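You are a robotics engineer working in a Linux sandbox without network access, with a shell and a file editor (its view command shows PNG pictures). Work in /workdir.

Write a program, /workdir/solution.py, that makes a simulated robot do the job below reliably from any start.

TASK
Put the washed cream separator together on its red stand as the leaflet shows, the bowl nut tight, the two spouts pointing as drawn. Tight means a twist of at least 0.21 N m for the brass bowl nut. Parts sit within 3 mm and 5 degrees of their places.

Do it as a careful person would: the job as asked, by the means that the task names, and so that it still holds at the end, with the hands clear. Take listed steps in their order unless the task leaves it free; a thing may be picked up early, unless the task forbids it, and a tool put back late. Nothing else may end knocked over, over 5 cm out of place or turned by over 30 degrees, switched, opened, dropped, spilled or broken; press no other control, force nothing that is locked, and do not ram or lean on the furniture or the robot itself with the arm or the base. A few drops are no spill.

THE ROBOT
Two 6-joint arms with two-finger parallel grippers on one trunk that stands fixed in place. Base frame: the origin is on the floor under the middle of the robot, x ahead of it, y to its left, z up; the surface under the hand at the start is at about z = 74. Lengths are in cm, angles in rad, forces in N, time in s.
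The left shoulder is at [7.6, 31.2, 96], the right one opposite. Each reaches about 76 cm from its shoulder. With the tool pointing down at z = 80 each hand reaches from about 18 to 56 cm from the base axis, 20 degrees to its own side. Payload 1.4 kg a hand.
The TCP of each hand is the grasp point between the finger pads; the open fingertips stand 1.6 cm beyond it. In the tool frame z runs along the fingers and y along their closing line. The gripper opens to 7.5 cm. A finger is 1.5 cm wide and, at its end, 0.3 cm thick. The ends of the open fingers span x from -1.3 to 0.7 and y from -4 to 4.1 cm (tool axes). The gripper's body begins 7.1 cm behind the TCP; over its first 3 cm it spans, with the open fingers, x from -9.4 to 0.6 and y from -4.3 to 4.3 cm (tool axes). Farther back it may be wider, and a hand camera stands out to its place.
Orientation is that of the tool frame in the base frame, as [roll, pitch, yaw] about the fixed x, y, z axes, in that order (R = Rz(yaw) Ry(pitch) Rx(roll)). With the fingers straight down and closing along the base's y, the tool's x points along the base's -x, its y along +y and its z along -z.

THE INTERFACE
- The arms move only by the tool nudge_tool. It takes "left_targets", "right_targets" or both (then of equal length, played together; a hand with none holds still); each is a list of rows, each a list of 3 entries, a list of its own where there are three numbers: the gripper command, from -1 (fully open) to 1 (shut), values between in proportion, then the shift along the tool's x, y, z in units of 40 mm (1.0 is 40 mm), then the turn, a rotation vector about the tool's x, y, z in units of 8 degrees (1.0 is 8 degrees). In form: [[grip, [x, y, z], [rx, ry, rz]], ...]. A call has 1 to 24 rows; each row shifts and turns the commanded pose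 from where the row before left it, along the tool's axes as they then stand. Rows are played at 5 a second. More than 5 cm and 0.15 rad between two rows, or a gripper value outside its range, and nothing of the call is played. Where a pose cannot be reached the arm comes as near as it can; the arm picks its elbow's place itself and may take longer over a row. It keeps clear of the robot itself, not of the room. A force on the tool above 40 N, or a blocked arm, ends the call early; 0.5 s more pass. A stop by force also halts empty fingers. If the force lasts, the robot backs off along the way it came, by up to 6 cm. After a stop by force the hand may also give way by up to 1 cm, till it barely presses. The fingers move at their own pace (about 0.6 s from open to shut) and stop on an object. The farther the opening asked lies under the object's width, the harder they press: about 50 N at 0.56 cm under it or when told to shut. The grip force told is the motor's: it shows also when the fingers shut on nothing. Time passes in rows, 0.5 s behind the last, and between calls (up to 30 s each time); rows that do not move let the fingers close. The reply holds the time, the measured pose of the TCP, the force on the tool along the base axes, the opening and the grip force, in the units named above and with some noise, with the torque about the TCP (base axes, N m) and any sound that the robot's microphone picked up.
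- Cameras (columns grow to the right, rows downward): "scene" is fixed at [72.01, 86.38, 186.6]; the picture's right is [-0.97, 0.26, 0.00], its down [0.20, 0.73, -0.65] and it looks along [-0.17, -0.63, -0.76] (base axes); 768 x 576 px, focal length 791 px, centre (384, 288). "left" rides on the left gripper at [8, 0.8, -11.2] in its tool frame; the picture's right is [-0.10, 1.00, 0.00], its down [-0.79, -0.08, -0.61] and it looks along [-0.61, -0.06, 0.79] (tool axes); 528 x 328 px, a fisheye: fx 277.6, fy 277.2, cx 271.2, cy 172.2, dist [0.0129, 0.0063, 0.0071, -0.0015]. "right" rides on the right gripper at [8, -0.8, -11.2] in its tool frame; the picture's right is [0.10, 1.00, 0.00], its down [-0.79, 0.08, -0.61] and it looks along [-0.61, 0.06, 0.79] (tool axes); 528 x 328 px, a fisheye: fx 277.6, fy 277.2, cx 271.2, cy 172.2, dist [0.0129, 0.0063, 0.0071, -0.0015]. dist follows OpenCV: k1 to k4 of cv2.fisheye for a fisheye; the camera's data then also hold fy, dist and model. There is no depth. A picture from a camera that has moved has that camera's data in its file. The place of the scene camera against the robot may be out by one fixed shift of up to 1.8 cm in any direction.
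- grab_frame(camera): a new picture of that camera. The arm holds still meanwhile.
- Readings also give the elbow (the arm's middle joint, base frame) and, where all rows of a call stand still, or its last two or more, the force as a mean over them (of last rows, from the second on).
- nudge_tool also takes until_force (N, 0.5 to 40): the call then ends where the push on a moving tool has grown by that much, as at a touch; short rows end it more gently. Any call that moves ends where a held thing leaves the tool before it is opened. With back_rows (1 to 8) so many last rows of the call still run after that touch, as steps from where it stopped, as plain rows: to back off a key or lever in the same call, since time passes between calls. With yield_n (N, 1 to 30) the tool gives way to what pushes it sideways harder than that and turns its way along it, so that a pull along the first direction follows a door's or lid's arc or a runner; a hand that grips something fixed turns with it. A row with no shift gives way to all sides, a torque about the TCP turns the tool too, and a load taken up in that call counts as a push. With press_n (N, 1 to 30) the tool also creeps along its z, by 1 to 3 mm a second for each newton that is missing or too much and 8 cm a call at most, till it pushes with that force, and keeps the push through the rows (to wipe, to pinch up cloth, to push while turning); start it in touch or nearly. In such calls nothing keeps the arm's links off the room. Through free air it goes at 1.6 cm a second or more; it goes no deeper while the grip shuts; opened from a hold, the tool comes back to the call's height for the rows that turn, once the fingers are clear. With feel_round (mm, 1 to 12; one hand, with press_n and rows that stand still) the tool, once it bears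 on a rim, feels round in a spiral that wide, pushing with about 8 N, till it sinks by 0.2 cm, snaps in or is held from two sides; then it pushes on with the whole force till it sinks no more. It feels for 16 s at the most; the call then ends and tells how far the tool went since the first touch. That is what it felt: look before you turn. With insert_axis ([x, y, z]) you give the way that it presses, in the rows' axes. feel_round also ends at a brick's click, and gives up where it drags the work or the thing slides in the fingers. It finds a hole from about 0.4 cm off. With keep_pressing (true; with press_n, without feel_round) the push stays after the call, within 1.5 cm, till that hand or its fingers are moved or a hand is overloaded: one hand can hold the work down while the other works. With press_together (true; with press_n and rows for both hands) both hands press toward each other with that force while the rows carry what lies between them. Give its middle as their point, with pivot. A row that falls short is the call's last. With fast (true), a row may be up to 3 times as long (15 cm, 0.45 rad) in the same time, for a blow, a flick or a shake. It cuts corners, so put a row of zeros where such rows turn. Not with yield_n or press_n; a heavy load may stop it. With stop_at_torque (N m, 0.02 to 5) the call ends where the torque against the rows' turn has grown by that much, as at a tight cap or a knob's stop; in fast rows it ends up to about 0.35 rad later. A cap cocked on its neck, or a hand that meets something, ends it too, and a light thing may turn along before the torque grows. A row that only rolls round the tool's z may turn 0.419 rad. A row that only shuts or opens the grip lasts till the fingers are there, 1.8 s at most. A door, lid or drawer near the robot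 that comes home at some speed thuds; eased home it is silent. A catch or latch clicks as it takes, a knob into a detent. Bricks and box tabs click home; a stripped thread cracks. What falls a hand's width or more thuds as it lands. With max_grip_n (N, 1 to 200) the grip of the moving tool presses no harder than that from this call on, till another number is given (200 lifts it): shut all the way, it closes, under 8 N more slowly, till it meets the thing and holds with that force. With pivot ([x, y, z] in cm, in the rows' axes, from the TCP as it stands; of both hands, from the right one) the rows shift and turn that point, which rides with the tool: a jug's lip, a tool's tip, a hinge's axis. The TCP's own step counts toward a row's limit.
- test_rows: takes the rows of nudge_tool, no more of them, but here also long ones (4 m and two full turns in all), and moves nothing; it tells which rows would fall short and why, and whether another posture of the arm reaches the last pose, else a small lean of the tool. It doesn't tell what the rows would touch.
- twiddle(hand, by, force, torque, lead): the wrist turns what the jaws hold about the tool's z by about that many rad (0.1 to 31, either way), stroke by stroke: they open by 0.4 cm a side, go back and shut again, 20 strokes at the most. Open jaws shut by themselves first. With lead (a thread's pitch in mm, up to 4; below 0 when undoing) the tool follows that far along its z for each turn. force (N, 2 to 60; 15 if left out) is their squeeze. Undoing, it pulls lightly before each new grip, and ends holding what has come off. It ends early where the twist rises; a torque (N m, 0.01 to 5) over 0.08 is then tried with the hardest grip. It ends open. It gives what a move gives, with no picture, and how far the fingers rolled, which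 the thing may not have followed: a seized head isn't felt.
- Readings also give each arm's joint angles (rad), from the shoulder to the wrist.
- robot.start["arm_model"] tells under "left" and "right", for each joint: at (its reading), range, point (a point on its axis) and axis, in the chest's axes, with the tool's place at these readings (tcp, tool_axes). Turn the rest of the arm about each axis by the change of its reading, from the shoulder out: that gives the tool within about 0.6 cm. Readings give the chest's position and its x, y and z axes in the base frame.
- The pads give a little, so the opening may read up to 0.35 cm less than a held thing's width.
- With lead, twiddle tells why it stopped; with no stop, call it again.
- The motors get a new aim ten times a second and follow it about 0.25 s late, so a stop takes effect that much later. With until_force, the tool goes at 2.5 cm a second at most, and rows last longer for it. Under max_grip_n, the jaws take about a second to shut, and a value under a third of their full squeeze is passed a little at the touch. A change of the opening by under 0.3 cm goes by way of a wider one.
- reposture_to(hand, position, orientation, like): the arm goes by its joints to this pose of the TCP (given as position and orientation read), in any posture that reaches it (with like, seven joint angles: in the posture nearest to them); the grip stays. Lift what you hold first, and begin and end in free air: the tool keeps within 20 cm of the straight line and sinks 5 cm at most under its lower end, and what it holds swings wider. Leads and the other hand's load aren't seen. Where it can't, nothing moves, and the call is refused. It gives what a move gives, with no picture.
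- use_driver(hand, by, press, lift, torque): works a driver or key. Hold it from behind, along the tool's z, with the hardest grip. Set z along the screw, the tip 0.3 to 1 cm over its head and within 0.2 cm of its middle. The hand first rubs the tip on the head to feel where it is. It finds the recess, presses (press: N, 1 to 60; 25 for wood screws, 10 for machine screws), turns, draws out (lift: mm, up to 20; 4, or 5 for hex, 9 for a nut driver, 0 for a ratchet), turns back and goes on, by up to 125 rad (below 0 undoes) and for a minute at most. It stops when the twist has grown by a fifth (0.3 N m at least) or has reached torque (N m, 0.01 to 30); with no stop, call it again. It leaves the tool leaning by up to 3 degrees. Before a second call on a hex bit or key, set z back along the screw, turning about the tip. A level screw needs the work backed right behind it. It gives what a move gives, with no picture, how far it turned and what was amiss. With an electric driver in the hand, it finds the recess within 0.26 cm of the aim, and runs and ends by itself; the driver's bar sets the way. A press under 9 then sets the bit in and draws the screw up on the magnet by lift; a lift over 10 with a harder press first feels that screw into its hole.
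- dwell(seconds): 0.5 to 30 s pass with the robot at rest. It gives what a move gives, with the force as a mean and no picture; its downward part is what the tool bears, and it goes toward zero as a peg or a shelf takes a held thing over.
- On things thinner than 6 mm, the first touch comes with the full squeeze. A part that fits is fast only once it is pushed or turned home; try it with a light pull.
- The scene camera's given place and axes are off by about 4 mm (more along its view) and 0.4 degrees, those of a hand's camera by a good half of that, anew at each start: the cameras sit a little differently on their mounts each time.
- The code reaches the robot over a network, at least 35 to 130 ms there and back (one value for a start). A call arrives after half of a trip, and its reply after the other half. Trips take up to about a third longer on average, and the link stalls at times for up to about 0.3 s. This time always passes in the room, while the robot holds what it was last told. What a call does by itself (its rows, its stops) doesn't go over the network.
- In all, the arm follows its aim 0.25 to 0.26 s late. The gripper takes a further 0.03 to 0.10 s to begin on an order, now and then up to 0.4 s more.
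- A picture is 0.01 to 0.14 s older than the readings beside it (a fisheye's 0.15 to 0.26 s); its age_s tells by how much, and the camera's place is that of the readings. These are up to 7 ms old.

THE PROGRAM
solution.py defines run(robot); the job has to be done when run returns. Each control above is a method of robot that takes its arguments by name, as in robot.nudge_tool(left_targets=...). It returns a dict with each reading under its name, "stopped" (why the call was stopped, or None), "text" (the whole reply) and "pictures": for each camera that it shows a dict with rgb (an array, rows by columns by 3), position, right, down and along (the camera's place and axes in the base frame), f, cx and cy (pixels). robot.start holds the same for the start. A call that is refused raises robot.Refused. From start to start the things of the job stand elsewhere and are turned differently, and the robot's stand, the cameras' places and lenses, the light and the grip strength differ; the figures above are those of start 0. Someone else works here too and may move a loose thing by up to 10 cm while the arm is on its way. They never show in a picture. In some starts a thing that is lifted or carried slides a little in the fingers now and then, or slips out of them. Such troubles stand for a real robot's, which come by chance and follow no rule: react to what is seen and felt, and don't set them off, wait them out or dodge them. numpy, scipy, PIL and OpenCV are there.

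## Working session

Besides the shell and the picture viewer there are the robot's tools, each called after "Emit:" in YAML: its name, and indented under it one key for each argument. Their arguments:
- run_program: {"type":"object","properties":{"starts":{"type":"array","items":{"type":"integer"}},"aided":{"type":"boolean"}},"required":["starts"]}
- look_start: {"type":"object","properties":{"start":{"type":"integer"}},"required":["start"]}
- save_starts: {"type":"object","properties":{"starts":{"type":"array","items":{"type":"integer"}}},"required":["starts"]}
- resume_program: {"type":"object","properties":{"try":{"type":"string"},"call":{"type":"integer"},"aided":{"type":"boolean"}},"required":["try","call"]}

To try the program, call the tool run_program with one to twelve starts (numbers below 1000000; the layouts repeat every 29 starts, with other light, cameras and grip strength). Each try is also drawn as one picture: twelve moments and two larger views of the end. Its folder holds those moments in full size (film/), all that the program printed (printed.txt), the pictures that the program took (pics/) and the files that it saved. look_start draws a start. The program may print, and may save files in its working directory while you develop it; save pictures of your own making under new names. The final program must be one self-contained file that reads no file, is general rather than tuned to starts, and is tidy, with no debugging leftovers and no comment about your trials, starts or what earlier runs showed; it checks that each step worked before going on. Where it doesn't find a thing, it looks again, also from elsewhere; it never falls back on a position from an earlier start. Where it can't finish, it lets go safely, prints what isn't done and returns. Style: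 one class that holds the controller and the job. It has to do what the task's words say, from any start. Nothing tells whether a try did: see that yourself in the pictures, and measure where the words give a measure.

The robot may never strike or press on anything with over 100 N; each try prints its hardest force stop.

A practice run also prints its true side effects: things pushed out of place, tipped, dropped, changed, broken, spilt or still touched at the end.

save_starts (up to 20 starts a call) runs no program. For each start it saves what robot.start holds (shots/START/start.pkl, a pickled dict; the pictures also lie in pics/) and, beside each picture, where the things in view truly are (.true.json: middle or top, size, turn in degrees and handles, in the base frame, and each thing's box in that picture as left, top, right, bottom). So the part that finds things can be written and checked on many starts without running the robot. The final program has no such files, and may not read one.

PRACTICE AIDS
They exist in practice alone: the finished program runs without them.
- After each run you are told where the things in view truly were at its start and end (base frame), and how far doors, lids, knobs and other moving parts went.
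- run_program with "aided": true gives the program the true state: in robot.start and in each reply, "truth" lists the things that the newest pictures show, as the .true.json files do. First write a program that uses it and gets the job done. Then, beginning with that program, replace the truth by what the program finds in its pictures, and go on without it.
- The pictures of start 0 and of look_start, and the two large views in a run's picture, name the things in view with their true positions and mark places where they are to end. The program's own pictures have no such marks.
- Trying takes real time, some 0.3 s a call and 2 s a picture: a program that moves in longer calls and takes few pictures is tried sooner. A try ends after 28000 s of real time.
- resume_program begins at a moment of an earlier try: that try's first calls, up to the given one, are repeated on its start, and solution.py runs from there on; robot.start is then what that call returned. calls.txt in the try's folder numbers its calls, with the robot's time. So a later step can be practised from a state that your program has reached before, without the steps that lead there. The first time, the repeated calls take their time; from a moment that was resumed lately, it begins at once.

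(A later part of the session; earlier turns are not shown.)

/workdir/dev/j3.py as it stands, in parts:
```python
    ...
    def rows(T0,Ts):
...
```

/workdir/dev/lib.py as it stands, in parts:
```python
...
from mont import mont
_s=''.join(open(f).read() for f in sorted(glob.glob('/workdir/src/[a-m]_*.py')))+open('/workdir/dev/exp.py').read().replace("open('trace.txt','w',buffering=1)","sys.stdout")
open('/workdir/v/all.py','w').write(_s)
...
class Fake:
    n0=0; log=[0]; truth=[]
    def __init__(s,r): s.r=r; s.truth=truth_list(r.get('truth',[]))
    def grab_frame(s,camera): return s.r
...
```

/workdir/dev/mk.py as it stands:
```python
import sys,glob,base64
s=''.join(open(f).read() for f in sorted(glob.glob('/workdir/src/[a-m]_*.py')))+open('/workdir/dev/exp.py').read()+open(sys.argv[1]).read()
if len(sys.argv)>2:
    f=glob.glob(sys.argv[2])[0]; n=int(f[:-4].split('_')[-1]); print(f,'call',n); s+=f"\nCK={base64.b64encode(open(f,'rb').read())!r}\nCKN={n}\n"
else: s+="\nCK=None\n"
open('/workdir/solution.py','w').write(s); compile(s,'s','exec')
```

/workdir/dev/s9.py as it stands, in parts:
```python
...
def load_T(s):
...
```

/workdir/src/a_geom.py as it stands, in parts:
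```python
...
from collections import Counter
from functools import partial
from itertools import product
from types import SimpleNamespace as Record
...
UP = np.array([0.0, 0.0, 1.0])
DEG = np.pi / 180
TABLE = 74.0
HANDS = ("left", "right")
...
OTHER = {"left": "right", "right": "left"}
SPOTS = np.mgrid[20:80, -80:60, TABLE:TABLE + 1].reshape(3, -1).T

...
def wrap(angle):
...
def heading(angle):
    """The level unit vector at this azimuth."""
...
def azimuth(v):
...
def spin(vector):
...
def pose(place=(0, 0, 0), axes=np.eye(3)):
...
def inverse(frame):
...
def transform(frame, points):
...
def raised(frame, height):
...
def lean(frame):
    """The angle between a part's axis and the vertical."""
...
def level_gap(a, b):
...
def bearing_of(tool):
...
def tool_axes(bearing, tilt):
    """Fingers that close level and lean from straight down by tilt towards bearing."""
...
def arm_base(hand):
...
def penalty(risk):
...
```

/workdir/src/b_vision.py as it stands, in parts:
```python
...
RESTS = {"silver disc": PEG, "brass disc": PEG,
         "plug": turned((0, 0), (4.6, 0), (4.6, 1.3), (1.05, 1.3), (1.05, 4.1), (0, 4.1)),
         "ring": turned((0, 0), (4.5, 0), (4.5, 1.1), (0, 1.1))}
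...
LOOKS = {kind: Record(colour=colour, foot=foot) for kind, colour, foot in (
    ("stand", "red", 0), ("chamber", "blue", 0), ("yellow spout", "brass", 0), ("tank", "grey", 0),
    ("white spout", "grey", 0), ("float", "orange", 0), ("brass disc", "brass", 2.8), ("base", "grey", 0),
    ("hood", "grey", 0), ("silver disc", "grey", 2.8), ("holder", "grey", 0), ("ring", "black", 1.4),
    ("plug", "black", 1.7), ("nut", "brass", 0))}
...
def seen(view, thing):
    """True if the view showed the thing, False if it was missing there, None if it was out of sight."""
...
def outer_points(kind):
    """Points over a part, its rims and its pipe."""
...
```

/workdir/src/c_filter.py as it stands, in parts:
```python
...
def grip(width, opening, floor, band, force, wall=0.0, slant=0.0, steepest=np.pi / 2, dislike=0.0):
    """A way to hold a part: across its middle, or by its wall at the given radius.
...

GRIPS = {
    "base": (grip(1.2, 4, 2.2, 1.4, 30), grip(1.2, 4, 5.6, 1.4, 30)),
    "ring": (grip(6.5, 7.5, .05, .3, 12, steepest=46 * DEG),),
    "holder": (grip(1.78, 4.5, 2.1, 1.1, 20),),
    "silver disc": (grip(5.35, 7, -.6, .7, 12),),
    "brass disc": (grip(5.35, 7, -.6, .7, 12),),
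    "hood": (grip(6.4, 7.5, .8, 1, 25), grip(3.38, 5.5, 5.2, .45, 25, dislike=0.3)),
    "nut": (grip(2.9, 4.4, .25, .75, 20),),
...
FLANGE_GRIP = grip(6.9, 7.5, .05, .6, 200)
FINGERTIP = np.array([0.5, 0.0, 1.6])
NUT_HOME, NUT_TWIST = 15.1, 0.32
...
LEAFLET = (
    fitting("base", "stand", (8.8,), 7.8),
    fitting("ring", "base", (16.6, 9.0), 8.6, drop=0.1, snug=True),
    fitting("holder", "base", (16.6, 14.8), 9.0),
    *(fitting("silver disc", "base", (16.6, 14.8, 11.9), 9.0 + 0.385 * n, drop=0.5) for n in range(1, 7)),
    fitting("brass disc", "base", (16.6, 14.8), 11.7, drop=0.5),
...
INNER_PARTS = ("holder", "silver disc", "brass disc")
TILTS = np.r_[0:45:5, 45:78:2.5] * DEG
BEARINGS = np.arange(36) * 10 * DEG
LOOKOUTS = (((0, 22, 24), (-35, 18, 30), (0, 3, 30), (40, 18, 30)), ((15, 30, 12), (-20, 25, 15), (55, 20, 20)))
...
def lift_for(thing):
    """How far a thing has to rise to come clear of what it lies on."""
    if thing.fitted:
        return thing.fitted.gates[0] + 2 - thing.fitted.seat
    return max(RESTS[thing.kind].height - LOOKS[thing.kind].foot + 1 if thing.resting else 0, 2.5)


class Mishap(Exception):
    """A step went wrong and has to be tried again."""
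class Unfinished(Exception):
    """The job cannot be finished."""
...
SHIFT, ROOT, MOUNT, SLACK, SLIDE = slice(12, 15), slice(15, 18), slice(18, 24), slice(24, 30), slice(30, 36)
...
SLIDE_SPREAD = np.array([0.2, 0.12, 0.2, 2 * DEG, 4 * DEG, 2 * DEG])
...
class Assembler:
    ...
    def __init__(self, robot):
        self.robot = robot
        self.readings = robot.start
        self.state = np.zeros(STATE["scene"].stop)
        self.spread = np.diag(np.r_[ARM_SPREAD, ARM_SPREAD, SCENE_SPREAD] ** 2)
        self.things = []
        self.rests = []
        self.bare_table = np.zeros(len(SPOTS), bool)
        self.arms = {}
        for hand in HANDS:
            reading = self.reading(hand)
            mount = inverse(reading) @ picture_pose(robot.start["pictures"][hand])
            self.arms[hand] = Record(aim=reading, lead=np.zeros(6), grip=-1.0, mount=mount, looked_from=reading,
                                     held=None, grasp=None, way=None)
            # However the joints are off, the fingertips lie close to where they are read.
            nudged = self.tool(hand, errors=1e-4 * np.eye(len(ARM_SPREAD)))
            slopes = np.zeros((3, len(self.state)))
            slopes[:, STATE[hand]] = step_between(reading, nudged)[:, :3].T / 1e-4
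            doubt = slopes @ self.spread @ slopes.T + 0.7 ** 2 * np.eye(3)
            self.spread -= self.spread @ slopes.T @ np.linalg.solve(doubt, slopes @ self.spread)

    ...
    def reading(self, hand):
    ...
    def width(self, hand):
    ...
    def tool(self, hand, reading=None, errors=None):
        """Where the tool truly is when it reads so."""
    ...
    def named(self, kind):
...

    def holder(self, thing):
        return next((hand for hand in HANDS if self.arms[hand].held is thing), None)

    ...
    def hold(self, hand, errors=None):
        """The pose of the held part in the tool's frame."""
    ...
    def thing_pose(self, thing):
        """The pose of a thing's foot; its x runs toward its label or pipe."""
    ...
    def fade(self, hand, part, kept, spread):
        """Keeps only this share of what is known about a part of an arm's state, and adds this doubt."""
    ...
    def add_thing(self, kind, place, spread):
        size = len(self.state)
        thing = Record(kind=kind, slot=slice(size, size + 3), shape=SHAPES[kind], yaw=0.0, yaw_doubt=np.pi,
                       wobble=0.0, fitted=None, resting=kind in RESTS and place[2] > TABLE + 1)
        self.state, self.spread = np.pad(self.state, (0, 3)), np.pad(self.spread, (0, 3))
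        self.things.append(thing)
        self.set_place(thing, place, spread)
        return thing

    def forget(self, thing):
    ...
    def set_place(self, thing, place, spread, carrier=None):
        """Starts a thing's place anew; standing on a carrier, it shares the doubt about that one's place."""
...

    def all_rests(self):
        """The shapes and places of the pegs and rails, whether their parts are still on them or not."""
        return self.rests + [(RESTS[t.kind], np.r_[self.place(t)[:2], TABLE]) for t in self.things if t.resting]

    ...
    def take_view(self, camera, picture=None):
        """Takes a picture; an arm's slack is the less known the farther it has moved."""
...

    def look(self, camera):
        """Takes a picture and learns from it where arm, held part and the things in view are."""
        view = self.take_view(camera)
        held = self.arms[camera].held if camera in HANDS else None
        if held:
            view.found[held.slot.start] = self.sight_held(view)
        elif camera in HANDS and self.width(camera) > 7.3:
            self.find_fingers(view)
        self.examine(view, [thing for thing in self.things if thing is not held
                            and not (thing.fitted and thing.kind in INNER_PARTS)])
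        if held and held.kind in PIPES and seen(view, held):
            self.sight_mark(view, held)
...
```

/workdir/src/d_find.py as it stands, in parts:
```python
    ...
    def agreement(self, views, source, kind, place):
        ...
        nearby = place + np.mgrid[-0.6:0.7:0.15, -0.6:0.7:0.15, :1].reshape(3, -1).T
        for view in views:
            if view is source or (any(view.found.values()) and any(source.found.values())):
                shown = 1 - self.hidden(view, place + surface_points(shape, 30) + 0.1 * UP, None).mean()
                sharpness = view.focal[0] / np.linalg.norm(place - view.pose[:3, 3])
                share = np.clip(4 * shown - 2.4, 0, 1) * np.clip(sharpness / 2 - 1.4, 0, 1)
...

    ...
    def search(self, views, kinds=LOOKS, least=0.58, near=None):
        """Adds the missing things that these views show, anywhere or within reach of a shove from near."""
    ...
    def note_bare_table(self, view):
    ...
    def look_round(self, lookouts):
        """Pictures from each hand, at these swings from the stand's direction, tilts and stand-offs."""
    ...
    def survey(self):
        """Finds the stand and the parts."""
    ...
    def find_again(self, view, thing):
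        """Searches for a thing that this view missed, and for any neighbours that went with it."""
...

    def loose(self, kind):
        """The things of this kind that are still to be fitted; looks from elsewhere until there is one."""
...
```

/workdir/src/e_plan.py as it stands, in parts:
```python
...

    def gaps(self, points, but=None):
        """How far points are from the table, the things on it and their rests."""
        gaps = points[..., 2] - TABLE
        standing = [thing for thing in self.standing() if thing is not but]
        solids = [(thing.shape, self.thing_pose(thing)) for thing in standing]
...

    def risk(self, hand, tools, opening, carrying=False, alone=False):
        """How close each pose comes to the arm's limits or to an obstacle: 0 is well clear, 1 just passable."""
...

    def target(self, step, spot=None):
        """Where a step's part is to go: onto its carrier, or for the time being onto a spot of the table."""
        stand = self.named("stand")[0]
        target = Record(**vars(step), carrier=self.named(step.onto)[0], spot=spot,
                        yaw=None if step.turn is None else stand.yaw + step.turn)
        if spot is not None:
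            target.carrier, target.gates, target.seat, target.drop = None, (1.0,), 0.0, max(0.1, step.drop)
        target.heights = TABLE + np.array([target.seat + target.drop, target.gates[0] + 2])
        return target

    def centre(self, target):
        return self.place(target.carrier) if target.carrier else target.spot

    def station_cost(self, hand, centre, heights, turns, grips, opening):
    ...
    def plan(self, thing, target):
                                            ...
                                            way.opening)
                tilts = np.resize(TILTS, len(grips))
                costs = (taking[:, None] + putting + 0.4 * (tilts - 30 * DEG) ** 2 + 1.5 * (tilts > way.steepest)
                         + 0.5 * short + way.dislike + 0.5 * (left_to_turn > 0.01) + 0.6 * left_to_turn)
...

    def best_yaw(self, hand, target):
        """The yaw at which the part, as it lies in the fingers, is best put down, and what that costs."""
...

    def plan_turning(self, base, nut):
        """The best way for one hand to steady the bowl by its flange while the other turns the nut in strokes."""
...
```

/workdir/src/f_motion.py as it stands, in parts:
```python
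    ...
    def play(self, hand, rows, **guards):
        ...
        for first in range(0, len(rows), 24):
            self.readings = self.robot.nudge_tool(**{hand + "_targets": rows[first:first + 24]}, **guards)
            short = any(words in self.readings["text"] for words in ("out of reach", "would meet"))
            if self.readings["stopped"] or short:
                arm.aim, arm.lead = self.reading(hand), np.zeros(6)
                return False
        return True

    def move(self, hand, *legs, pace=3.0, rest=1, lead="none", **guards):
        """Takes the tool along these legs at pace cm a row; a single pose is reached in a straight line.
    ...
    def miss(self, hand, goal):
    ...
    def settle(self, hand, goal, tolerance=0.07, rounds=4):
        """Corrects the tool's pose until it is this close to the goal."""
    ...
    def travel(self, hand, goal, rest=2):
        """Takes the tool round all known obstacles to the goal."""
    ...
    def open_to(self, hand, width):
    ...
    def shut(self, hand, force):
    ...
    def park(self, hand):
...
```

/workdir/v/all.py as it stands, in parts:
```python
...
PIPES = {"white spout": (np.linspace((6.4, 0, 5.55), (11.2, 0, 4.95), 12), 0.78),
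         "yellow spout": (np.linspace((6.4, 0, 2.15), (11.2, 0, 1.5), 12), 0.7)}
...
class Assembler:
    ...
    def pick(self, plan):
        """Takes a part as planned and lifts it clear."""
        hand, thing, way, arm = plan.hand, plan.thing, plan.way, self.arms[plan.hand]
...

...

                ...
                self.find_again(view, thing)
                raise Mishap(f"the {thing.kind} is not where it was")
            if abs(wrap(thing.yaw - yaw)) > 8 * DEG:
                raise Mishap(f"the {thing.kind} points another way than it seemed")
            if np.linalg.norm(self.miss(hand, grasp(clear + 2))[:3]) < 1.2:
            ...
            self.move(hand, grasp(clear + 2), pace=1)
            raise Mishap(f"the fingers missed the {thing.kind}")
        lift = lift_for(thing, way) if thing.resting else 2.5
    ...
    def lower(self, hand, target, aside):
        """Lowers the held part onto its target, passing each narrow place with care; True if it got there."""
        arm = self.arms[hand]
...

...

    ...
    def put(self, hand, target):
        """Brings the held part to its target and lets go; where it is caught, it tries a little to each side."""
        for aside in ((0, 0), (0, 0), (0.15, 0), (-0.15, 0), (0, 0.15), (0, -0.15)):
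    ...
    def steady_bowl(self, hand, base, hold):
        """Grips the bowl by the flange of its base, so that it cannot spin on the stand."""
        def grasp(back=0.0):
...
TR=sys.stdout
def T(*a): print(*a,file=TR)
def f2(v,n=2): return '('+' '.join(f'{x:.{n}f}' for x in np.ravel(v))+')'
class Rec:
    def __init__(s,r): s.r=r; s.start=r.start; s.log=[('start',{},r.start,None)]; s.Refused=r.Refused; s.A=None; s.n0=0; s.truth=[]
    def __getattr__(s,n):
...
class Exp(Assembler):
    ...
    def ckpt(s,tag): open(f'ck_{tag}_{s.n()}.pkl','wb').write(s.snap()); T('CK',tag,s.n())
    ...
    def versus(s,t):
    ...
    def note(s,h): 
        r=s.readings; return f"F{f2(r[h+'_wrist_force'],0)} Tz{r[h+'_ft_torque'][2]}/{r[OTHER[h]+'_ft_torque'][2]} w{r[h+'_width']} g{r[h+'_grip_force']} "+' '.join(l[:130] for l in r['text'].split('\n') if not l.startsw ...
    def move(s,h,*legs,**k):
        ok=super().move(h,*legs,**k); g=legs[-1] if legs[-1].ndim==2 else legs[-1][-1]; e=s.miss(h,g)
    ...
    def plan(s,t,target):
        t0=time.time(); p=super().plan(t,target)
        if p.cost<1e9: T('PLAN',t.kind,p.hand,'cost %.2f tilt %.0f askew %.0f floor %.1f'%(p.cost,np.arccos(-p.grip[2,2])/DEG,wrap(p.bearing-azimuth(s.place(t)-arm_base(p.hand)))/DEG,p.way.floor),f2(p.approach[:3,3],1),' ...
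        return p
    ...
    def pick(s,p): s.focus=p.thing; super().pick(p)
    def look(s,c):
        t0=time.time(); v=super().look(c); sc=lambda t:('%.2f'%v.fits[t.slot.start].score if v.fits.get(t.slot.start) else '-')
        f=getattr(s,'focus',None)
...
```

```bash
cd /workdir; grep -h "left the tool\|stopped\|Stopped" runs/0*/trace.txt | sed 's/.*g[0-9.]* //' | cut -c1-170 | sed 's/[0-9.]\+/N/g' | sort | uniq -c | sort -rn | head -12; grep -A40 "PLAN plug" runs/021_start5/trace.txt | cut -c1-170 | grep LOOK; cat runs/021_start*/printed.txt | cut -c1-150; cd dev; python - <<'E'
from lib import *
import collections
c=collections.Counter()
for run in glob.glob('../runs/0[12]*/log.pkl'):
    try: L=pickle.load(open(run,'rb'))
    except Exception as e: continue
    for x in L:
        if x[2].get('stopped'): c[(str(x[2]['stopped'])[:110])]+=1
for k,v in c.most_common(14): print(v,k)
E
```

```text
      2 left the tool; the commanded pose is now the measured one
      2 <run_path>NMishap: the left arm stopped on its way
      2     raise Mishap(f"the {hand} arm stopped on its way")
146 LOOK left ok 8 lost [] True 0.61 plug(39.65 16.10 75.65)
151 LOOK left ok 8 lost [] True 0.75 plug(39.82 15.98 78.90) lean1.0
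153 LOOK left ok 1 lost ['tank0.09'] True 0.71 plug(48.41 3.38 103.57) lean1.8
155 LOOK left ok 1 lost ['tank0.14'] True 0.77 plug(48.54 3.00 102.19) lean2.3
166 LOOK left ok 1 lost ['tank0.25'] True 0.57 plug(50.10 2.47 95.06) lean2.9
169 LOOK left ok 5 lost ['tank0.17'] None - plug(48.41 3.03 93.78)
172 LOOK scene ok 16 lost ['plug0.21', 'tank0.13'] False 0.21 plug(48.41 3.06 93.76) TRUE(-0.91 0.24 0.74) tilt22
white spout(52.89 3.57 81.16) yaw93.4±0.9 TRUE(0.16 -0.51 -0.16) tilt0 yaw95.0
yellow spout(53.05 3.59 87.20) yaw-87.3±1.0 TRUE(0.20 -0.55 -0.20) tilt0 yaw-85.0
chamber(52.87 3.22 90.63) TRUE(0.33 -0.02 -0.23) tilt0
float(52.98 3.28 91.54) TRUE(0.42 -0.08 -0.14) tilt0
tank(52.91 3.26 93.30) TRUE(2.19 1.04 -1.80) tilt14
plug(52.85 3.29 93.80)
calls 169 real 525 cpu 176
white spout(48.61 3.58 81.08) yaw90.3±0.7 TRUE(-0.66 -0.62 -0.08) tilt0 yaw91.0
yellow spout(48.55 3.44 87.21) yaw-89.9±0.8 TRUE(-0.50 -0.49 -0.21) tilt0 yaw-87.0
chamber(48.40 3.23 90.45) TRUE(-0.30 -0.33 -0.05) tilt0
float(48.40 3.01 91.40) TRUE(-0.20 -0.01 0.00) tilt0
tank(48.37 3.03 93.30) TRUE(0.13 -0.03 -2.10) tilt15
plug(48.41 3.03 93.78)
calls 172 real 497 cpu 158
white spout(52.57 -11.95 81.07) yaw89.9±2.5 TRUE(0.43 -0.20 -0.07) tilt0 yaw90.0
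yellow spout(52.59 -12.14 87.17) yaw-89.5±0.7 TRUE(0.56 -0.01 -0.17) tilt0 yaw-89.0
chamber(52.61 -12.13 90.50) TRUE(0.59 0.03 -0.10) tilt0
float(52.64 -12.06 91.44) TRUE(0.26 -0.14 -0.04) tilt0
tank(52.47 -12.27 93.48) TRUE(0.53 0.07 -0.08) tilt0
plug(52.44 -12.17 94.59)
calls 160 real 500 cpu 181
3 stopped in row 3 (left hand): the held thing left the tool; the commanded pose is now the measured one
2 stopped in row 3 (right hand): the force on the tool changed by as much as was asked; the commanded pose now l
1 stopped in row 14 (right hand): the force on the tool changed by as much as was asked; the commanded pose now 
1 stopped in row 23 (right hand): the force on the tool changed by as much as was asked; the commanded pose now 
1 stopped in row 4 (right hand): the held thing left the tool; the commanded pose is now the measured one
1 stopped in row 5 (right hand): the force on the tool passed its limit at 45 N (the readings are from after the
1 stopped in row 2 (right hand): the force on the tool changed by as much as was asked; the commanded pose now l
1 stopped in row 5 (left hand): the force on the tool changed by as much as was asked (hand on the robot's body)
1 stopped in row 6 (left hand): the force on the tool changed by as much as was asked; the commanded pose now li
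1 stopped in row 4 (left hand): the force on the tool changed by as much as was asked (hand on the robot's body)
1 stopped in row 4 (left hand): the force on the tool changed by as much as was asked; the commanded pose now li
1 stopped in row 6 (left hand): the force on the tool changed by as much as was asked (hand on the robot's body)
1 stopped in row 14 (left hand): the held thing left the tool; the commanded pose is now the measured one
1 stopped in row 16 (right hand): the held thing left the tool; the commanded pose is now the measured one
```

```bash
cd /workdir; cat > src/g_job.py <<'E'

    # ------------------------------------------------------------ picking up

    def pick(self, plan):
        """Takes a part as planned and lifts it clear."""
        hand, thing, way, arm = plan.hand, plan.thing, plan.way, self.arms[plan.hand]
        clear, yaw = thing.shape.height - way.floor, thing.yaw

        def grasp(height=0.0):
            return pose(self.place(thing) + height * UP, spin(plan.bearing * UP)) @ plan.approach

        self.park(OTHER[hand])
        arm.grip = 1 - way.opening / 3.75
        for _ in range(3):
            self.travel(hand, grasp(clear + 2), rest=3)
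            view = self.look(hand)
            if not (seen(view, thing) or thing.fitted):
                self.find_again(view, thing)
                raise Mishap(f"the {thing.kind} is not where it was")
            if abs(wrap(thing.yaw - yaw)) > 8 * DEG:
                raise Mishap(f"the {thing.kind} points another way than it seemed")
            if np.linalg.norm(self.miss(hand, grasp(clear + 2))[:3]) < 1.2:
                break
        self.move(hand, grasp(clear + 0.4), pace=0.8, lead="now")
        self.settle(hand, grasp(clear + 0.4), tolerance=0.15)
        arrived = self.move(hand, grasp(), pace=0.6, lead="now", until_force=16)
        if arrived:
            self.settle(hand, grasp(), tolerance=0.12, rounds=2)
            self.shut(hand, way.force)
        if not arrived or abs(self.width(hand) - way.width) > 0.5:
            self.open_to(hand, way.opening)
            self.move(hand, grasp(clear + 2), pace=1)
            self.spread[thing.slot, thing.slot] += np.diag([0.6, 0.6, 0.1]) ** 2
            raise Mishap(f"the fingers missed the {thing.kind}")
        lift = lift_for(thing)
        if not thing.fitted:
            thing.home = self.place(thing).copy()
        self.take_up(hand, thing, way, inverse(plan.grip) @ pose(axes=spin((thing.yaw - plan.bearing) * UP)))
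        self.move(hand, raised(self.tool(hand), lift), pace=0.8, rest=3, lead="now")
        self.check_hold(hand)
        if not way.wall and self.thing_pose(thing)[2, 3] < (self.tool(hand) @ arm.grasp)[2, 3] - 1:
            raise Mishap(f"the {thing.kind} has slid down in the fingers")

    def take_up(self, hand, thing, way, grasp):
        """Notes that the hand now holds this thing, about like this."""
        arm = self.arms[hand]
        arm.held, arm.way, arm.grasp = thing, way, grasp
        self.fade(hand, SLIDE, 0, SLIDE_SPREAD)
        self.assume(thing, None)
        thing.yaw_doubt += 8 * DEG

    def holds(self, hand):
        """Measures how the part lies in the fingers, large ones also from afar; False if it is gone."""
        arm = self.arms[hand]
        if self.width(hand) < arm.way.width - 1:
            return False
        sightings = [seen(self.look(hand), arm.held)]
        if arm.way.wall:
            sightings.append(seen(self.look("scene"), arm.held))
        return any(sightings) or not arm.way.wall

    def check_hold(self, hand):
        if not self.holds(hand):
            raise Mishap(f"the {self.arms[hand].held.kind} has slipped out of the fingers")

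    # ------------------------------------------------------------ putting down

    def lower(self, hand, target, aside):
        """Lowers the held part onto its target, passing each narrow place with care; True if it got there."""
        arm = self.arms[hand]
        yaw, floor = self.best_yaw(hand, target)[0], target.seat + target.drop

        def goal(height, offset=np.zeros(3)):
            place = np.r_[self.centre(target)[:2] + aside, TABLE + height] + offset
            return pose(place, spin(yaw * UP)) @ inverse(self.hold(hand))

        for _ in range(3):
            self.travel(hand, goal(target.gates[0] + 2), rest=3)
            self.check_hold(hand)
            if np.linalg.norm(self.miss(hand, goal(target.gates[0] + 2)) * [1, 1, 0.7, 6, 6, 6]) < 1.3:
                break
        for gate in target.gates:
            self.move(hand, goal(gate + 0.5), pace=0.5, rest=3, lead="now", until_force=18)
            if gate == target.gates[0]:
                self.check_hold(hand)
            self.settle(hand, goal(gate + 0.35))
        if self.move(hand, goal(floor + 0.3), pace=0.4, lead="now", until_force=18):
            self.move(hand, goal(floor - 0.1), pace=0.3, rest=3, lead="now", until_force=18)
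        if target.snug:
            turns = np.linspace(0, 6 * np.pi, 37)
            spiral = 0.22 * np.sin(turns / 6)[:, None] * heading(turns)
            self.move(hand, goal(floor - 0.1, spiral), pace=0.12, rest=3, lead="same", until_force=18)
        self.check_hold(hand)
        frame = self.thing_pose(arm.held)
        return frame[2, 3] < TABLE + floor + 0.3 and lean(frame) < 8 * DEG

    def let_go(self, hand, target):
        """Opens the fingers, and takes the part to stand at its target."""
        arm = self.arms[hand]
        thing = arm.held
        thing.yaw, thing.yaw_doubt = azimuth(self.thing_pose(thing)[:3, 0]), thing.yaw_doubt + 2 * DEG
        self.open_to(hand, arm.way.opening)
        arm.held = None
        self.assume(thing, target)

    def misfit(self, cameras, thing):
        """How far from its seat a part is seen, with 1 as the most that will do; None if it is not seen."""
        seat, stand = thing.fitted.seat, self.named("stand")[0]
        self.set_place(thing, self.place(thing), (0.15, 0.15, 0.3), stand)
        thing.wobble = 4 * DEG
        views = [self.look(camera, [thing]) for camera in cameras]
        leans = [lean(view.fits[thing.slot.start].pose) for view in views if seen(view, thing)]
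        offset = self.place(thing) - self.place(stand)
        thing.wobble = 0.0
        return max(min(leans) / (3 * DEG), (offset[2] - seat) / 0.3, np.hypot(*offset[:2]) / 0.45) if leans else None

    def put(self, hand, target):
        """Brings the held part to its target and lets go; where it is caught, it tries a little to each side."""
        arm = self.arms[hand]
        thing = arm.held
        for tries, aside in enumerate(((0, 0), (0, 0), (0.15, 0), (-0.15, 0), (0, 0.15), (0, -0.15))):
            if self.lower(hand, target, aside):
                self.let_go(hand, target)
                misfit = thing.fitted and self.misfit([hand, "scene"] if arm.way.wall else [hand], thing)
                if (misfit or 0) < 1 + 0.2 * tries:
                    return self.withdraw(hand, thing, target)
                self.shut(hand, arm.way.force)
                self.take_up(hand, thing, arm.way, self.hold(hand))
            rise = TABLE + target.gates[0] + 2 - self.thing_pose(thing)[2, 3]
            self.move(hand, raised(self.tool(hand), rise), pace=0.8)
        raise Mishap(f"the {thing.kind} does not go in")

    def withdraw(self, hand, thing, target):
        """Raises the open hand clear of the part that it has put down."""
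        self.assume(thing, target)
        top = TABLE + max(target.gates[0], target.seat + thing.shape.height)
        tips = transform(self.tool(hand), FINGERTIP)[0, 2]
        self.move(hand, raised(self.tool(hand), top + 1.5 - tips), pace=1, rest=3, lead="now")

    def set_down(self, hand, step):
        """Puts the held part out of the hand: back on its rest, or on a free spot of the table."""
        thing = self.arms[hand].held
        spots = [] if thing.kind in RESTS else self.free_spots(thing)
        targets = [self.target(step, spot) for spot in spots or [thing.home]]
        self.put(hand, min(targets, key=lambda target: self.best_yaw(hand, target)[1]))

    def recover(self, step):
        """Frees the hands after a mishap, and looks for a part that has been lost."""
        for hand in HANDS:
            thing = self.arms[hand].held
            if thing and self.holds(hand):
                self.set_down(hand, step)
            elif thing:
                last, target = self.thing_pose(thing)[:3, 3], self.target(step)
                self.let_go(hand, target)
                self.move(hand, raised(self.tool(hand), 3), pace=1)
                if level_gap(last, self.centre(target)) < 2:
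                    misfit = self.misfit([self.approach(self.place(thing))], thing)
                    if misfit is not None and misfit < 1.3:
                        return
                self.forget(thing)
                self.look_near(np.r_[last[:2], TABLE])

    # ------------------------------------------------------------ the bowl nut

    def steady_bowl(self, hand, base, hold):
        """Grips the bowl by the flange of its base, so that it cannot spin on the stand."""
        def grasp(back=0.0):
            return pose(self.place(base)) @ hold @ pose(-back * UP)

        self.arms[hand].grip = -1.0
        self.travel(hand, grasp(6), rest=3)
        self.look(hand)
        self.move(hand, grasp(3.5), pace=0.8, rest=3, lead="now")
        self.look(hand)
        self.settle(hand, grasp(3.5), tolerance=0.1)
        self.move(hand, grasp(), pace=0.6, lead="now", until_force=18)
        self.settle(hand, grasp(), tolerance=0.15, rounds=2)
        self.shut(hand, FLANGE_GRIP.force)
        if abs(self.width(hand) - FLANGE_GRIP.width) > 0.6:
            raise Mishap("the fingers missed the bowl's flange")
        self.move(hand, raised(self.tool(hand), -0.4), pace=0.3, lead="now")

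    def screw(self, plan, base, nut):
        """Turns the nut stroke by stroke until it is down and has taken the twist twice running."""
        hand, way, stops = plan.hand, GRIPS["nut"][0], 0

        def on_nut(shares, height=0.0):
            """The tool along a stroke, which also brings the nut over the middle of the base."""
            shares = np.asarray(shares, float)[..., None]
            place = self.place(nut) + shares * (self.place(base) - self.place(nut)) * [1, 1, 0] + height * UP
            return pose(place, spin((plan.start - shares * plan.stroke) * UP)) @ plan.grip

        self.arms[hand].grip = 1 - way.opening / 3.75
        self.travel(hand, on_nut(0, 3), rest=3)
        self.look(hand)
        self.move(hand, on_nut(0), pace=0.6, lead="now", until_force=18)
        for _ in range(int(9 * 2 * np.pi / plan.stroke)):
            self.settle(hand, on_nut(0), tolerance=0.12, rounds=2)
            self.shut(hand, 200)
            if abs(self.width(hand) - way.width) > 0.5:
                raise Mishap("the fingers missed the nut")
            self.move(hand, on_nut(np.linspace(0, 1, 13), -0.2), rest=2, lead="now", stop_at_torque=NUT_TWIST)
            twisted = "torque" in (self.readings["stopped"] or "")
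            done = wrap(plan.start - bearing_of(self.tool(hand))) / plan.stroke
            self.open_to(hand, way.opening)
            self.set_place(nut, np.r_[self.place(base)[:2], self.place(nut)[2]], (0.15, 0.15, 0.12), base)
            self.move(hand, on_nut(np.linspace(done, 0, 13)), rest=3)
            self.look(hand)
            down = self.place(nut)[2] - self.place(base)[2] < NUT_HOME - base.fitted.seat + 0.3
            stops = stops + 1 if twisted and down else 0
            if stops == 2:
                return
        raise Mishap("the nut does not come tight")

    def tighten(self):
        """Screws the nut down with one hand while the other steadies the bowl."""
        bowl = base, _, _, nut = [self.named(kind)[0] for kind in ("base", "ring", "hood", "nut")]
        for _ in range(3):
            plan = self.plan_turning(base, nut)
            turner, steadier = plan.hand, OTHER[plan.hand]
            self.park(turner)
            try:
                self.steady_bowl(steadier, base, plan.hold)
                for thing in bowl:
                    thing.wobble = 2 * DEG
                return self.screw(plan, base, nut)
            except Mishap as mishap:
                print(f"Trying again: {mishap}.")
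            finally:
                self.open_to(turner, 6)
                self.move(turner, raised(self.tool(turner), 3), pace=1)
                self.park(turner)
                self.move(steadier, self.tool(steadier))
                self.open_to(steadier, 7.5)
                self.move(steadier, self.tool(steadier) @ pose(-6 * UP), pace=0.8, lead="now")
                for thing in bowl:
                    thing.wobble = 0.0
        raise Unfinished("the bowl nut could not be tightened")

    # ------------------------------------------------------------ the job

    def carry(self, plan, target):
        if plan.cost > IMPOSSIBLE:
            raise Mishap(f"no hand can reach the {target.kind}")
        try:
            self.pick(plan)
        except Mishap:
            self.failures.append(plan)
            raise
        self.put(plan.hand, target)

    def fetch_early(self):
        """Moves the parts to a better place that the growing separator would bar the way to."""
        later = self.imagined()
        for step in LEAFLET:
            for thing in later.waiting(step.kind)[:1]:
                cost = later.plan(thing, later.target(step)).cost
                relay = cost > AWKWARD and self.plan_relay(self.same(thing), step, later)
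                if relay and relay.cost < min(cost, later.plan_relay(thing, step, later).cost) - 1:
                    try:
                        self.carry(relay.plan, relay.target)
                    except Mishap as mishap:
                        print(f"Left for later: {mishap}.")
                        self.recover(step)
                later.assume(thing, later.target(step))

    def pointing_error(self, thing):
        """How far a fitted part's pipe is from the way that the leaflet shows."""
        if thing.fitted.turn is None:
            return 0.0
        stand = self.named("stand")[0]
        for marked in (stand, thing):
            for lookout in range(3):
                if marked.yaw_doubt > DEG:
                    self.look(self.approach(self.place(marked) + 4 * UP, 10 + 5 * lookout))
        if max(stand.yaw_doubt, thing.yaw_doubt) > 20 * DEG:
            raise Unfinished(f"it cannot be seen which way the {thing.kind} has to point")
        return abs(wrap(thing.yaw - stand.yaw - thing.fitted.turn))

    def fit(self, step):
        """Carries out one step of the leaflet, and again as long as the result is not right."""
        for tries in range(9):
            try:
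                self.recover(step)
                placed = [thing for thing in self.things if thing.fitted == step]
                if placed and self.pointing_error(placed[0]) < (1.8 + 0.3 * tries) * DEG:
                    return
                thing, target = (placed or self.loose(step.kind))[0], self.target(step)
                plan = self.plan(thing, target)
                relay = plan.cost > AWKWARD and not placed and self.plan_relay(thing, step, self)
                if relay and relay.cost < plan.cost - 1:
                    plan, target = relay.plan, relay.target
                self.carry(plan, target)
            except Mishap as mishap:
                print(f"Trying again: {mishap}.")
        raise Unfinished(f"the {step.kind} could not be fitted")

    def stand_down(self, step):
        """Puts down what is still held and takes both hands clear."""
        for action in (partial(self.recover, step), *(partial(self.park, hand) for hand in HANDS)):
            try:
                action()
            except (Mishap, Unfinished) as trouble:
                print(f"While clearing away: {trouble}.")

    def run(self):
        steps = list(LEAFLET)
        try:
            self.survey()
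            self.fetch_early()
            while steps:
                self.fit(steps[0])
                if steps[0].kind == "nut":
                    self.tighten()
                steps.pop(0)
            print("The cream separator is put together.")
        except (Mishap, Unfinished) as trouble:
            print(f"Stopped: {trouble}. Not done: {', '.join(step.kind for step in steps)}.")
        self.stand_down((steps or LEAFLET)[0])
E
python - <<'E'
def sub(f,a,b,n=1):
    s=open(f).read(); assert s.count(a)>=1,(f,a); open(f,'w').write(s.replace(a,b) if n==0 else s.replace(a,b,n))
sub('src/a_geom.py','from functools import partial\n','from copy import copy\nfrom functools import partial\n')
f='src/c_filter.py'
sub(f,'''    "silver disc": (grip(5.35, 7, -.6, .7, 12),),
    "brass disc": (grip(5.35, 7, -.6, .7, 12),),
''','''    "silver disc": DISC_GRIPS,
    "brass disc": DISC_GRIPS,
''')
sub(f,'GRIPS = {\n','DISC_GRIPS = (grip(5.35, 7, -.6, .7, 12), grip(5.3, 7, .05, .15, 8, dislike=3))\nGRIPS = {\n')
sub(f,'TILTS = np.r_','AWKWARD, IMPOSSIBLE = 3.0, 45.0\nTILTS = np.r_')
sub(f,'''    return max(RESTS[thing.kind].height - LOOKS[thing.kind].foot + 1 if thing.resting else 0, 2.5)
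''','''    return max(RESTS[thing.kind].height - LOOKS[thing.kind].foot + 1 if thing.kind in RESTS else 0, 2.5)
''')
sub(f,'''        self.rests = []
''','''        self.rests = []
        self.failures = []
''')
sub(f,'''wobble=0.0, fitted=None, resting=''','''wobble=0.0, home=place, fitted=None, resting=''')
sub(f,'''    def holder(self, thing):''','''    def same(self, thing):
        """This record's own entry for a thing out of an imagined scene, or the other way round."""
        return next(other for other in self.things if other.slot == thing.slot)

    def waiting(self, kind):
        """The things of this kind that are still to be fitted, the nearest first."""
        return sorted((thing for thing in self.named(kind) if not thing.fitted),
                      key=lambda thing: min(level_gap(self.place(thing), arm_base(hand)) for hand in HANDS))

    def holder(self, thing):''')
sub(f,'''    def all_rests(self):''','''    def assume(self, thing, target):
        """Notes that a thing has left its place, and with a target that it now stands there."""
        if thing.resting:
            self.rests.append((RESTS[thing.kind], np.r_[self.place(thing)[:2], TABLE]))
        thing.resting, thing.fitted = False, target.step if target and target.carrier else None
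        if target:
            doubt = (0.07, 0.07, 0.15) if target.carrier else (0.5, 0.5, 0.15)
            self.set_place(thing, [*self.centre(target)[:2], TABLE + target.seat], doubt, target.carrier)

    def imagined(self):
        """A copy of the scene as it is known, to try out later steps on."""
        twin = copy(self)
        twin.state, twin.spread, twin.rests = self.state.copy(), self.spread.copy(), list(self.rests)
        twin.things = [copy(thing) for thing in self.things]
        return twin

    def all_rests(self):''')
sub(f,'''    def look(self, camera):
        """Takes a picture and learns from it where arm, held part and the things in view are."""''','''    def look(self, camera, also=()):
        """Takes a picture and learns from it where arm, held part and the things in view are.

        The inner parts of the bowl look too much alike to serve as landmarks, unless they are asked for.
        """''')
sub(f,'''                            and not (thing.fitted and thing.kind in INNER_PARTS)])''','''                            and not (thing.fitted and thing.kind in INNER_PARTS and thing not in also)])''')
sub(f,'''        thing = Record(kind=kind, slot=''','''        thing = Record(slot=''') if False else None
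f='src/d_find.py'
s=open(f).read()
a=s.index('    def loose(self')
s=s[:a]+'''    def approach(self, point, standoff=12):
        """Points the hand that gets there best at a place, so that its camera sees it from close by."""
        standoffs = standoff + np.array([0, 8, 16])[:, None, None]
        tools = pose(point, tool_axes(BEARINGS[:, None], TILTS[:13:2])) @ pose(-standoffs[..., None] * UP)
        wishes = 0.05 * standoffs + 0.4 * TILTS[:13:2]
        costs = np.array([penalty(self.risk(hand, tools, 7.5, carrying=None, alone=True)) + wishes
                          + 0.3 * wrap(bearing_of(tools) - azimuth(point - arm_base(hand))) ** 2
                          + 0.01 * level_gap(self.tool(hand)[:3, 3], point) for hand in HANDS])
        side, *best = np.unravel_index(costs.argmin(), costs.shape)
        hand = HANDS[side]
        self.park(OTHER[hand])
        self.arms[hand].grip = -1.0
        self.travel(hand, tools[tuple(best)], rest=3)
        return hand

    def look_near(self, place):
        """Searches for missing things round a place."""
        for hand in HANDS:
            self.park(hand)
        self.search([self.look("scene"), self.look(self.approach(place, 22))], near=place)

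    def loose(self, kind):
        """The things of this kind that are still to be fitted; looks from elsewhere until there is one."""
        for lookouts in (None, *LOOKOUTS):
            if lookouts:
                self.search(self.look_round(lookouts) + [self.look("scene")], least=0.5)
            if self.waiting(kind):
                return self.waiting(kind)
        raise Unfinished(f"the {kind} is nowhere to be seen")
'''
s=s.replace('''        for view in views:
            self.note_bare_table(view)
''','''        for view in views:
            self.note_bare_table(view)
        self.loose("stand")
''')
open(f,'w').write(s)
f='src/e_plan.py'
s=open(f).read()
a=s.index('    def target(self'); b=s.index('    def centre(')
s=s[:a]+'''    def target(self, step, spot=None):
        """Where a step's part is to go: onto its carrier, or for the time being onto a spot of the table."""
        stand = self.named("stand")[0]
        target = Record(**vars(step), step=step, spot=spot, carrier=(self.named(step.onto) or [stand])[0],
                        yaw=None if step.turn is None else stand.yaw + step.turn)
        if spot is not None:
            target.seat, target.drop = spot[2] - TABLE, max(0.1, step.drop)
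            target.gates = (max(RESTS[step.kind].height if step.kind in RESTS else 0, target.seat + 1),)
            target.carrier, target.yaw, target.snug = None, None, False
        target.heights = TABLE + np.array([target.seat + target.drop, target.gates[0] + 2])
        return target

'''+s[b:]
s=s.replace('''                tilts = np.resize(TILTS, len(grips))
''','''                for failure in self.failures:
                    if (failure.thing.kind, failure.hand) == (thing.kind, hand):
                        taking += 0.4 * (np.abs(wrap(BEARINGS - failure.bearing)) < 15 * DEG)[:, None]
                tilts = np.resize(TILTS, len(grips))
''')
s=s.replace('''    def best_yaw(self''','''    def free_spots(self, thing):
        """Spots of bare table with room for this thing and the fingers, the handiest first."""
        self.note_bare_table(self.look("scene"))
        bare = np.pad(self.bare_table.reshape(SPOT_GRID).astype(np.uint8), 1)
        room = cv2.distanceTransform(bare, cv2.DIST_L2, 0)[1:-1, 1:-1].ravel() - thing.shape.radius
        span = np.hypot(*outer_points(thing.kind)[:, :2].T).max()
        clearance = np.min([self.gaps(SPOTS + height * UP, thing, table=False) for height in (1, 4)], 0) - span
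        reach = np.array([np.abs(level_gap(SPOTS, arm_base(hand)) - 42) for hand in HANDS])
        costs = reach.min(0) + 0.2 * reach.max(0) - 2 * np.minimum(clearance, 6)
        spots = []
        for index in np.argsort(costs):
            if room[index] > 1 and clearance[index] > 1.5 and all(level_gap(SPOTS[index], s) > 8 for s in spots):
                spots.append(SPOTS[index])
        return spots[:10]

    def plan_relay(self, thing, step, later, spots):
        """The best of these spots to take a thing to first; later is the scene when its turn comes."""
        best = Record(cost=np.inf)
        for spot in spots:
            twin, target = later.imagined(), self.target(step, spot)
            twin.assume(twin.same(thing), target)
            onward = twin.plan(twin.same(thing), twin.target(step)).cost
            if onward < AWKWARD:
                plan = self.plan(thing, target)
                if plan.cost + onward < best.cost:
                    best = Record(cost=plan.cost + onward, plan=plan, target=target)
        return best

    def best_yaw(self''')
s=s.replace('''    def gaps(self, points, but=None):
        """How far points are from the table, the things on it and their rests."""
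        gaps = points[..., 2] - TABLE
''','''    def gaps(self, points, but=None, table=True):
        """How far points are from the things, their rests and the table."""
        gaps = points[..., 2] - (TABLE if table else 0)
''')
open(f,'w').write(s)
sub('src/a_geom.py','SPOTS = np.mgrid[20:80, -80:60, TABLE:TABLE + 1].reshape(3, -1).T','SPOT_GRID = (60, 140)\nSPOTS = np.mgrid[20:80, -80:60, TABLE:TABLE + 1].reshape(3, -1).T')
f='src/g_job.py'
sub(f,'''                relay = cost > AWKWARD and self.plan_relay(self.same(thing), step, later)
                if relay and relay.cost < min(cost, later.plan_relay(thing, step, later).cost) - 1:
''','''                spots = self.free_spots(self.same(thing)) if cost > AWKWARD else []
                relay = self.plan_relay(self.same(thing), step, later, spots)
                if relay.cost < cost - 1:
''')
sub(f,'''                relay = plan.cost > AWKWARD and not placed and self.plan_relay(thing, step, self)
                if relay and relay.cost < plan.cost - 1:
''','''                spots = self.free_spots(thing) if plan.cost > AWKWARD and not placed else []
                relay = self.plan_relay(thing, step, self, spots)
                if relay.cost < plan.cost - 1:
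''')
f='src/f_motion.py'
sub(f,'''            self.readings = self.robot.nudge_tool(**{hand + "_targets": rows[first:first + 24]}, **guards)
''','''            try:
                self.readings = self.robot.nudge_tool(**{hand + "_targets": rows[first:first + 24]}, **guards)
            except self.robot.Refused as refusal:
                raise Unfinished(f"a move was refused ({refusal})") from refusal
''')
sub(f,'''                arm.aim, arm.lead = self.reading(hand), np.zeros(6)
''','''                arm.aim, arm.lead = self.reading(hand), np.zeros(6)
                if arm.held and "left the tool" in self.readings["text"]:
                    raise Mishap(f"the {arm.held.kind} has slipped out of the fingers")
''')
E
grep -n "thing not in also" -B3 src/c_filter.py
```

```text
459-        elif camera in HANDS and self.width(camera) > 7.3:
460-            self.find_fingers(view)
461-        self.examine(view, [thing for thing in self.things if thing is not held
462:                            and not (thing.fitted and thing.kind in INNER_PARTS and thing not in also)])
```

```bash
cd /workdir; python - <<'E'
def sub(f,a,b,n=1):
    s=open(f).read(); assert s.count(a)>=1,(f,a); open(f,'w').write(s.replace(a,b) if n==0 else s.replace(a,b,n))
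f='src/g_job.py'
sub(f,'''        if arm.way.wall:
            sightings.append(seen(self.look("scene"), arm.held))
        return any(sightings) or not arm.way.wall
''','''        if arm.way.wall or not sightings[0]:
            sightings.append(seen(self.look("scene"), arm.held))
        arm.hold_seen = any(sightings)
        return arm.hold_seen or not arm.way.wall
''')
sub(f,'''        for gate in target.gates:
''','''        if target.carrier and not arm.hold_seen:
            raise Mishap(f"it cannot be seen how the {target.kind} lies in the fingers")
        for gate in target.gates:
''')
sub('src/c_filter.py','held=None, grasp=None, way=None)','held=None, grasp=None, way=None, hold_seen=False)')
f='dev/exp.py'
sub(f,'''    def look(s,c):
        t0=time.time(); v=super().look(c);''','''    def misfit(s,cams,t):
        s.focus=t; m=super().misfit(cams,t); o=s.place(t)-s.place(s.named('stand')[0])
        T('MISFIT',t.kind,m if m is None else '%.2f'%m,f2(o-t.fitted.seat*UP),'lean',f2([lean(v.fits[t.slot.start].pose)/DEG for v in s.robot.views[-len(cams):] if seen(v,t)],1)); return m
    def pointing_error(s,t):
        e=super().pointing_error(t); st=s.named('stand')[0]
        if t.kind in PIPES: T('POINT %.1f stand %.1f±%.1f'%(e/DEG,st.yaw/DEG,st.yaw_doubt/DEG),s.versus(t))
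        return e
    def fit(s,step): T('STEP',step.kind,'t %.0f'%s.readings['time_s']); super().fit(step); s.ckpt(str(LEAFLET.index(step)))
    def plan_relay(s,t,step,later,spots):
        if not spots: return super().plan_relay(t,step,later,spots)
        t0=time.time(); s.quiet=True; later.quiet=True; r=super().plan_relay(t,step,later,spots); s.quiet=False; later.quiet=False
        T('RELAY',t.kind,len(spots),'cost %.1f'%r.cost,f2(r.target.spot,0) if r.cost<1e9 else '','%.0fs'%(time.time()-t0)); return r
    def look(s,c,also=()):
        t0=time.time(); v=super().look(c,also); s.robot.views=s.robot.views[-3:]+[v];''')
sub(f,"if p.cost<1e9: T('PLAN'","if p.cost<1e9 and not getattr(s,'quiet',0): T('PLAN'")
sub(f,"s.n0=0; s.truth=[]","s.n0=0; s.truth=[]; s.views=[]")
sub(f,"def T(*a): print(*a,file=TR)","def T(*a): _print(*a,file=TR)\nimport builtins; _print=builtins.print\ndef print(*a,**k):\n    _print(*a,**k)\n    if TR is not sys.stdout: T('PRINT',*a)")
sub(f,"""+' '.join(l[:130] for l in r['text'].split('\\n') if not l.startswith(('left_','right_','chest','time','left j','right j','stops so','truth','left j','right j')))""","""+' '.join(l[:150] for l in r['text'].split('\\n') if not l.startswith(('left_','right_','chest','time','left j','right j','stops so','truth','left j','right j')))""")
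sub('dev/lib.py','n0=0; log=[0]; truth=[]','n0=0; log=[0]; truth=[]; views=[]')
E
cd dev; cat > k5.py <<'E'
def job(A): A.run()
E
cat > k4.py <<'E'
def job(A):
    A.survey(); A.ckpt('survey')
    for k in (0,1,10,11): A.fit(LEAFLET[k])
    A.tighten(); A.park('left'); A.park('right'); A.look('scene')
E
cat > k2.py <<'E'
def job(A):
    A.survey(); A.ckpt('survey'); A.fetch_early()
    for step in LEAFLET[12:]: A.fit(step)
    A.park('left'); A.park('right'); A.look('scene')
E
cat > q.py <<'E'
from s9 import *
for s in (6,10,20,12):
    A=load_T(s); A.note_bare_table(A.take_view('scene',pickle.load(open(f'../shots/{s}/start.pkl','rb'))['pictures']['scene'])); A.look=lambda c:None; A.note_bare_table=lambda v:None; A.failures=[]
    def carry(p,t): print(s,'carry',p.thing.kind,p.hand,'%.1f'%p.cost,t.spot); A.assume(p.thing,t)
    A.carry=carry; t0=time.time(); A.fetch_early(); print(s,'%.0fs'%(time.time()-t0))
    A.park=lambda h:None; A.travel=lambda h,g,rest:print(h,f2(g[:3,3],0),f2(g[:3,2]),A.risk(h,g[None],7.5,None)); A.approach(A.place(A.named('stand')[0])+4*UP,10); A.approach(np.array([45,-20,74.]),22)
E
python q.py; python -m pyflakes ../v/all.py 2>&1 | head; python mk.py k4.py
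```

```text
6 22s
left (53 10 87) (0.47 -0.17 -0.87) [0.]
right (41 -21 96) (0.17 0.03 -0.98) [0.]
10 carry float left 14.2 [ 32. -13.  74.]
10 31s
left (50 10 87) (0.30 -0.17 -0.94) [0.]
right (41 -21 96) (0.17 0.03 -0.98) [0.]
20 carry float right 8.1 [28.  8. 74.]
20 47s
left (45 5 87) (0.30 -0.17 -0.94) [0.]
right (41 -21 96) (0.17 0.03 -0.98) [0.]
12 21s
left (53 10 87) (0.47 -0.17 -0.87) [0.]
right (41 -21 96) (0.17 0.03 -0.98) [0.]
python3.13: No module named pyflakes
```

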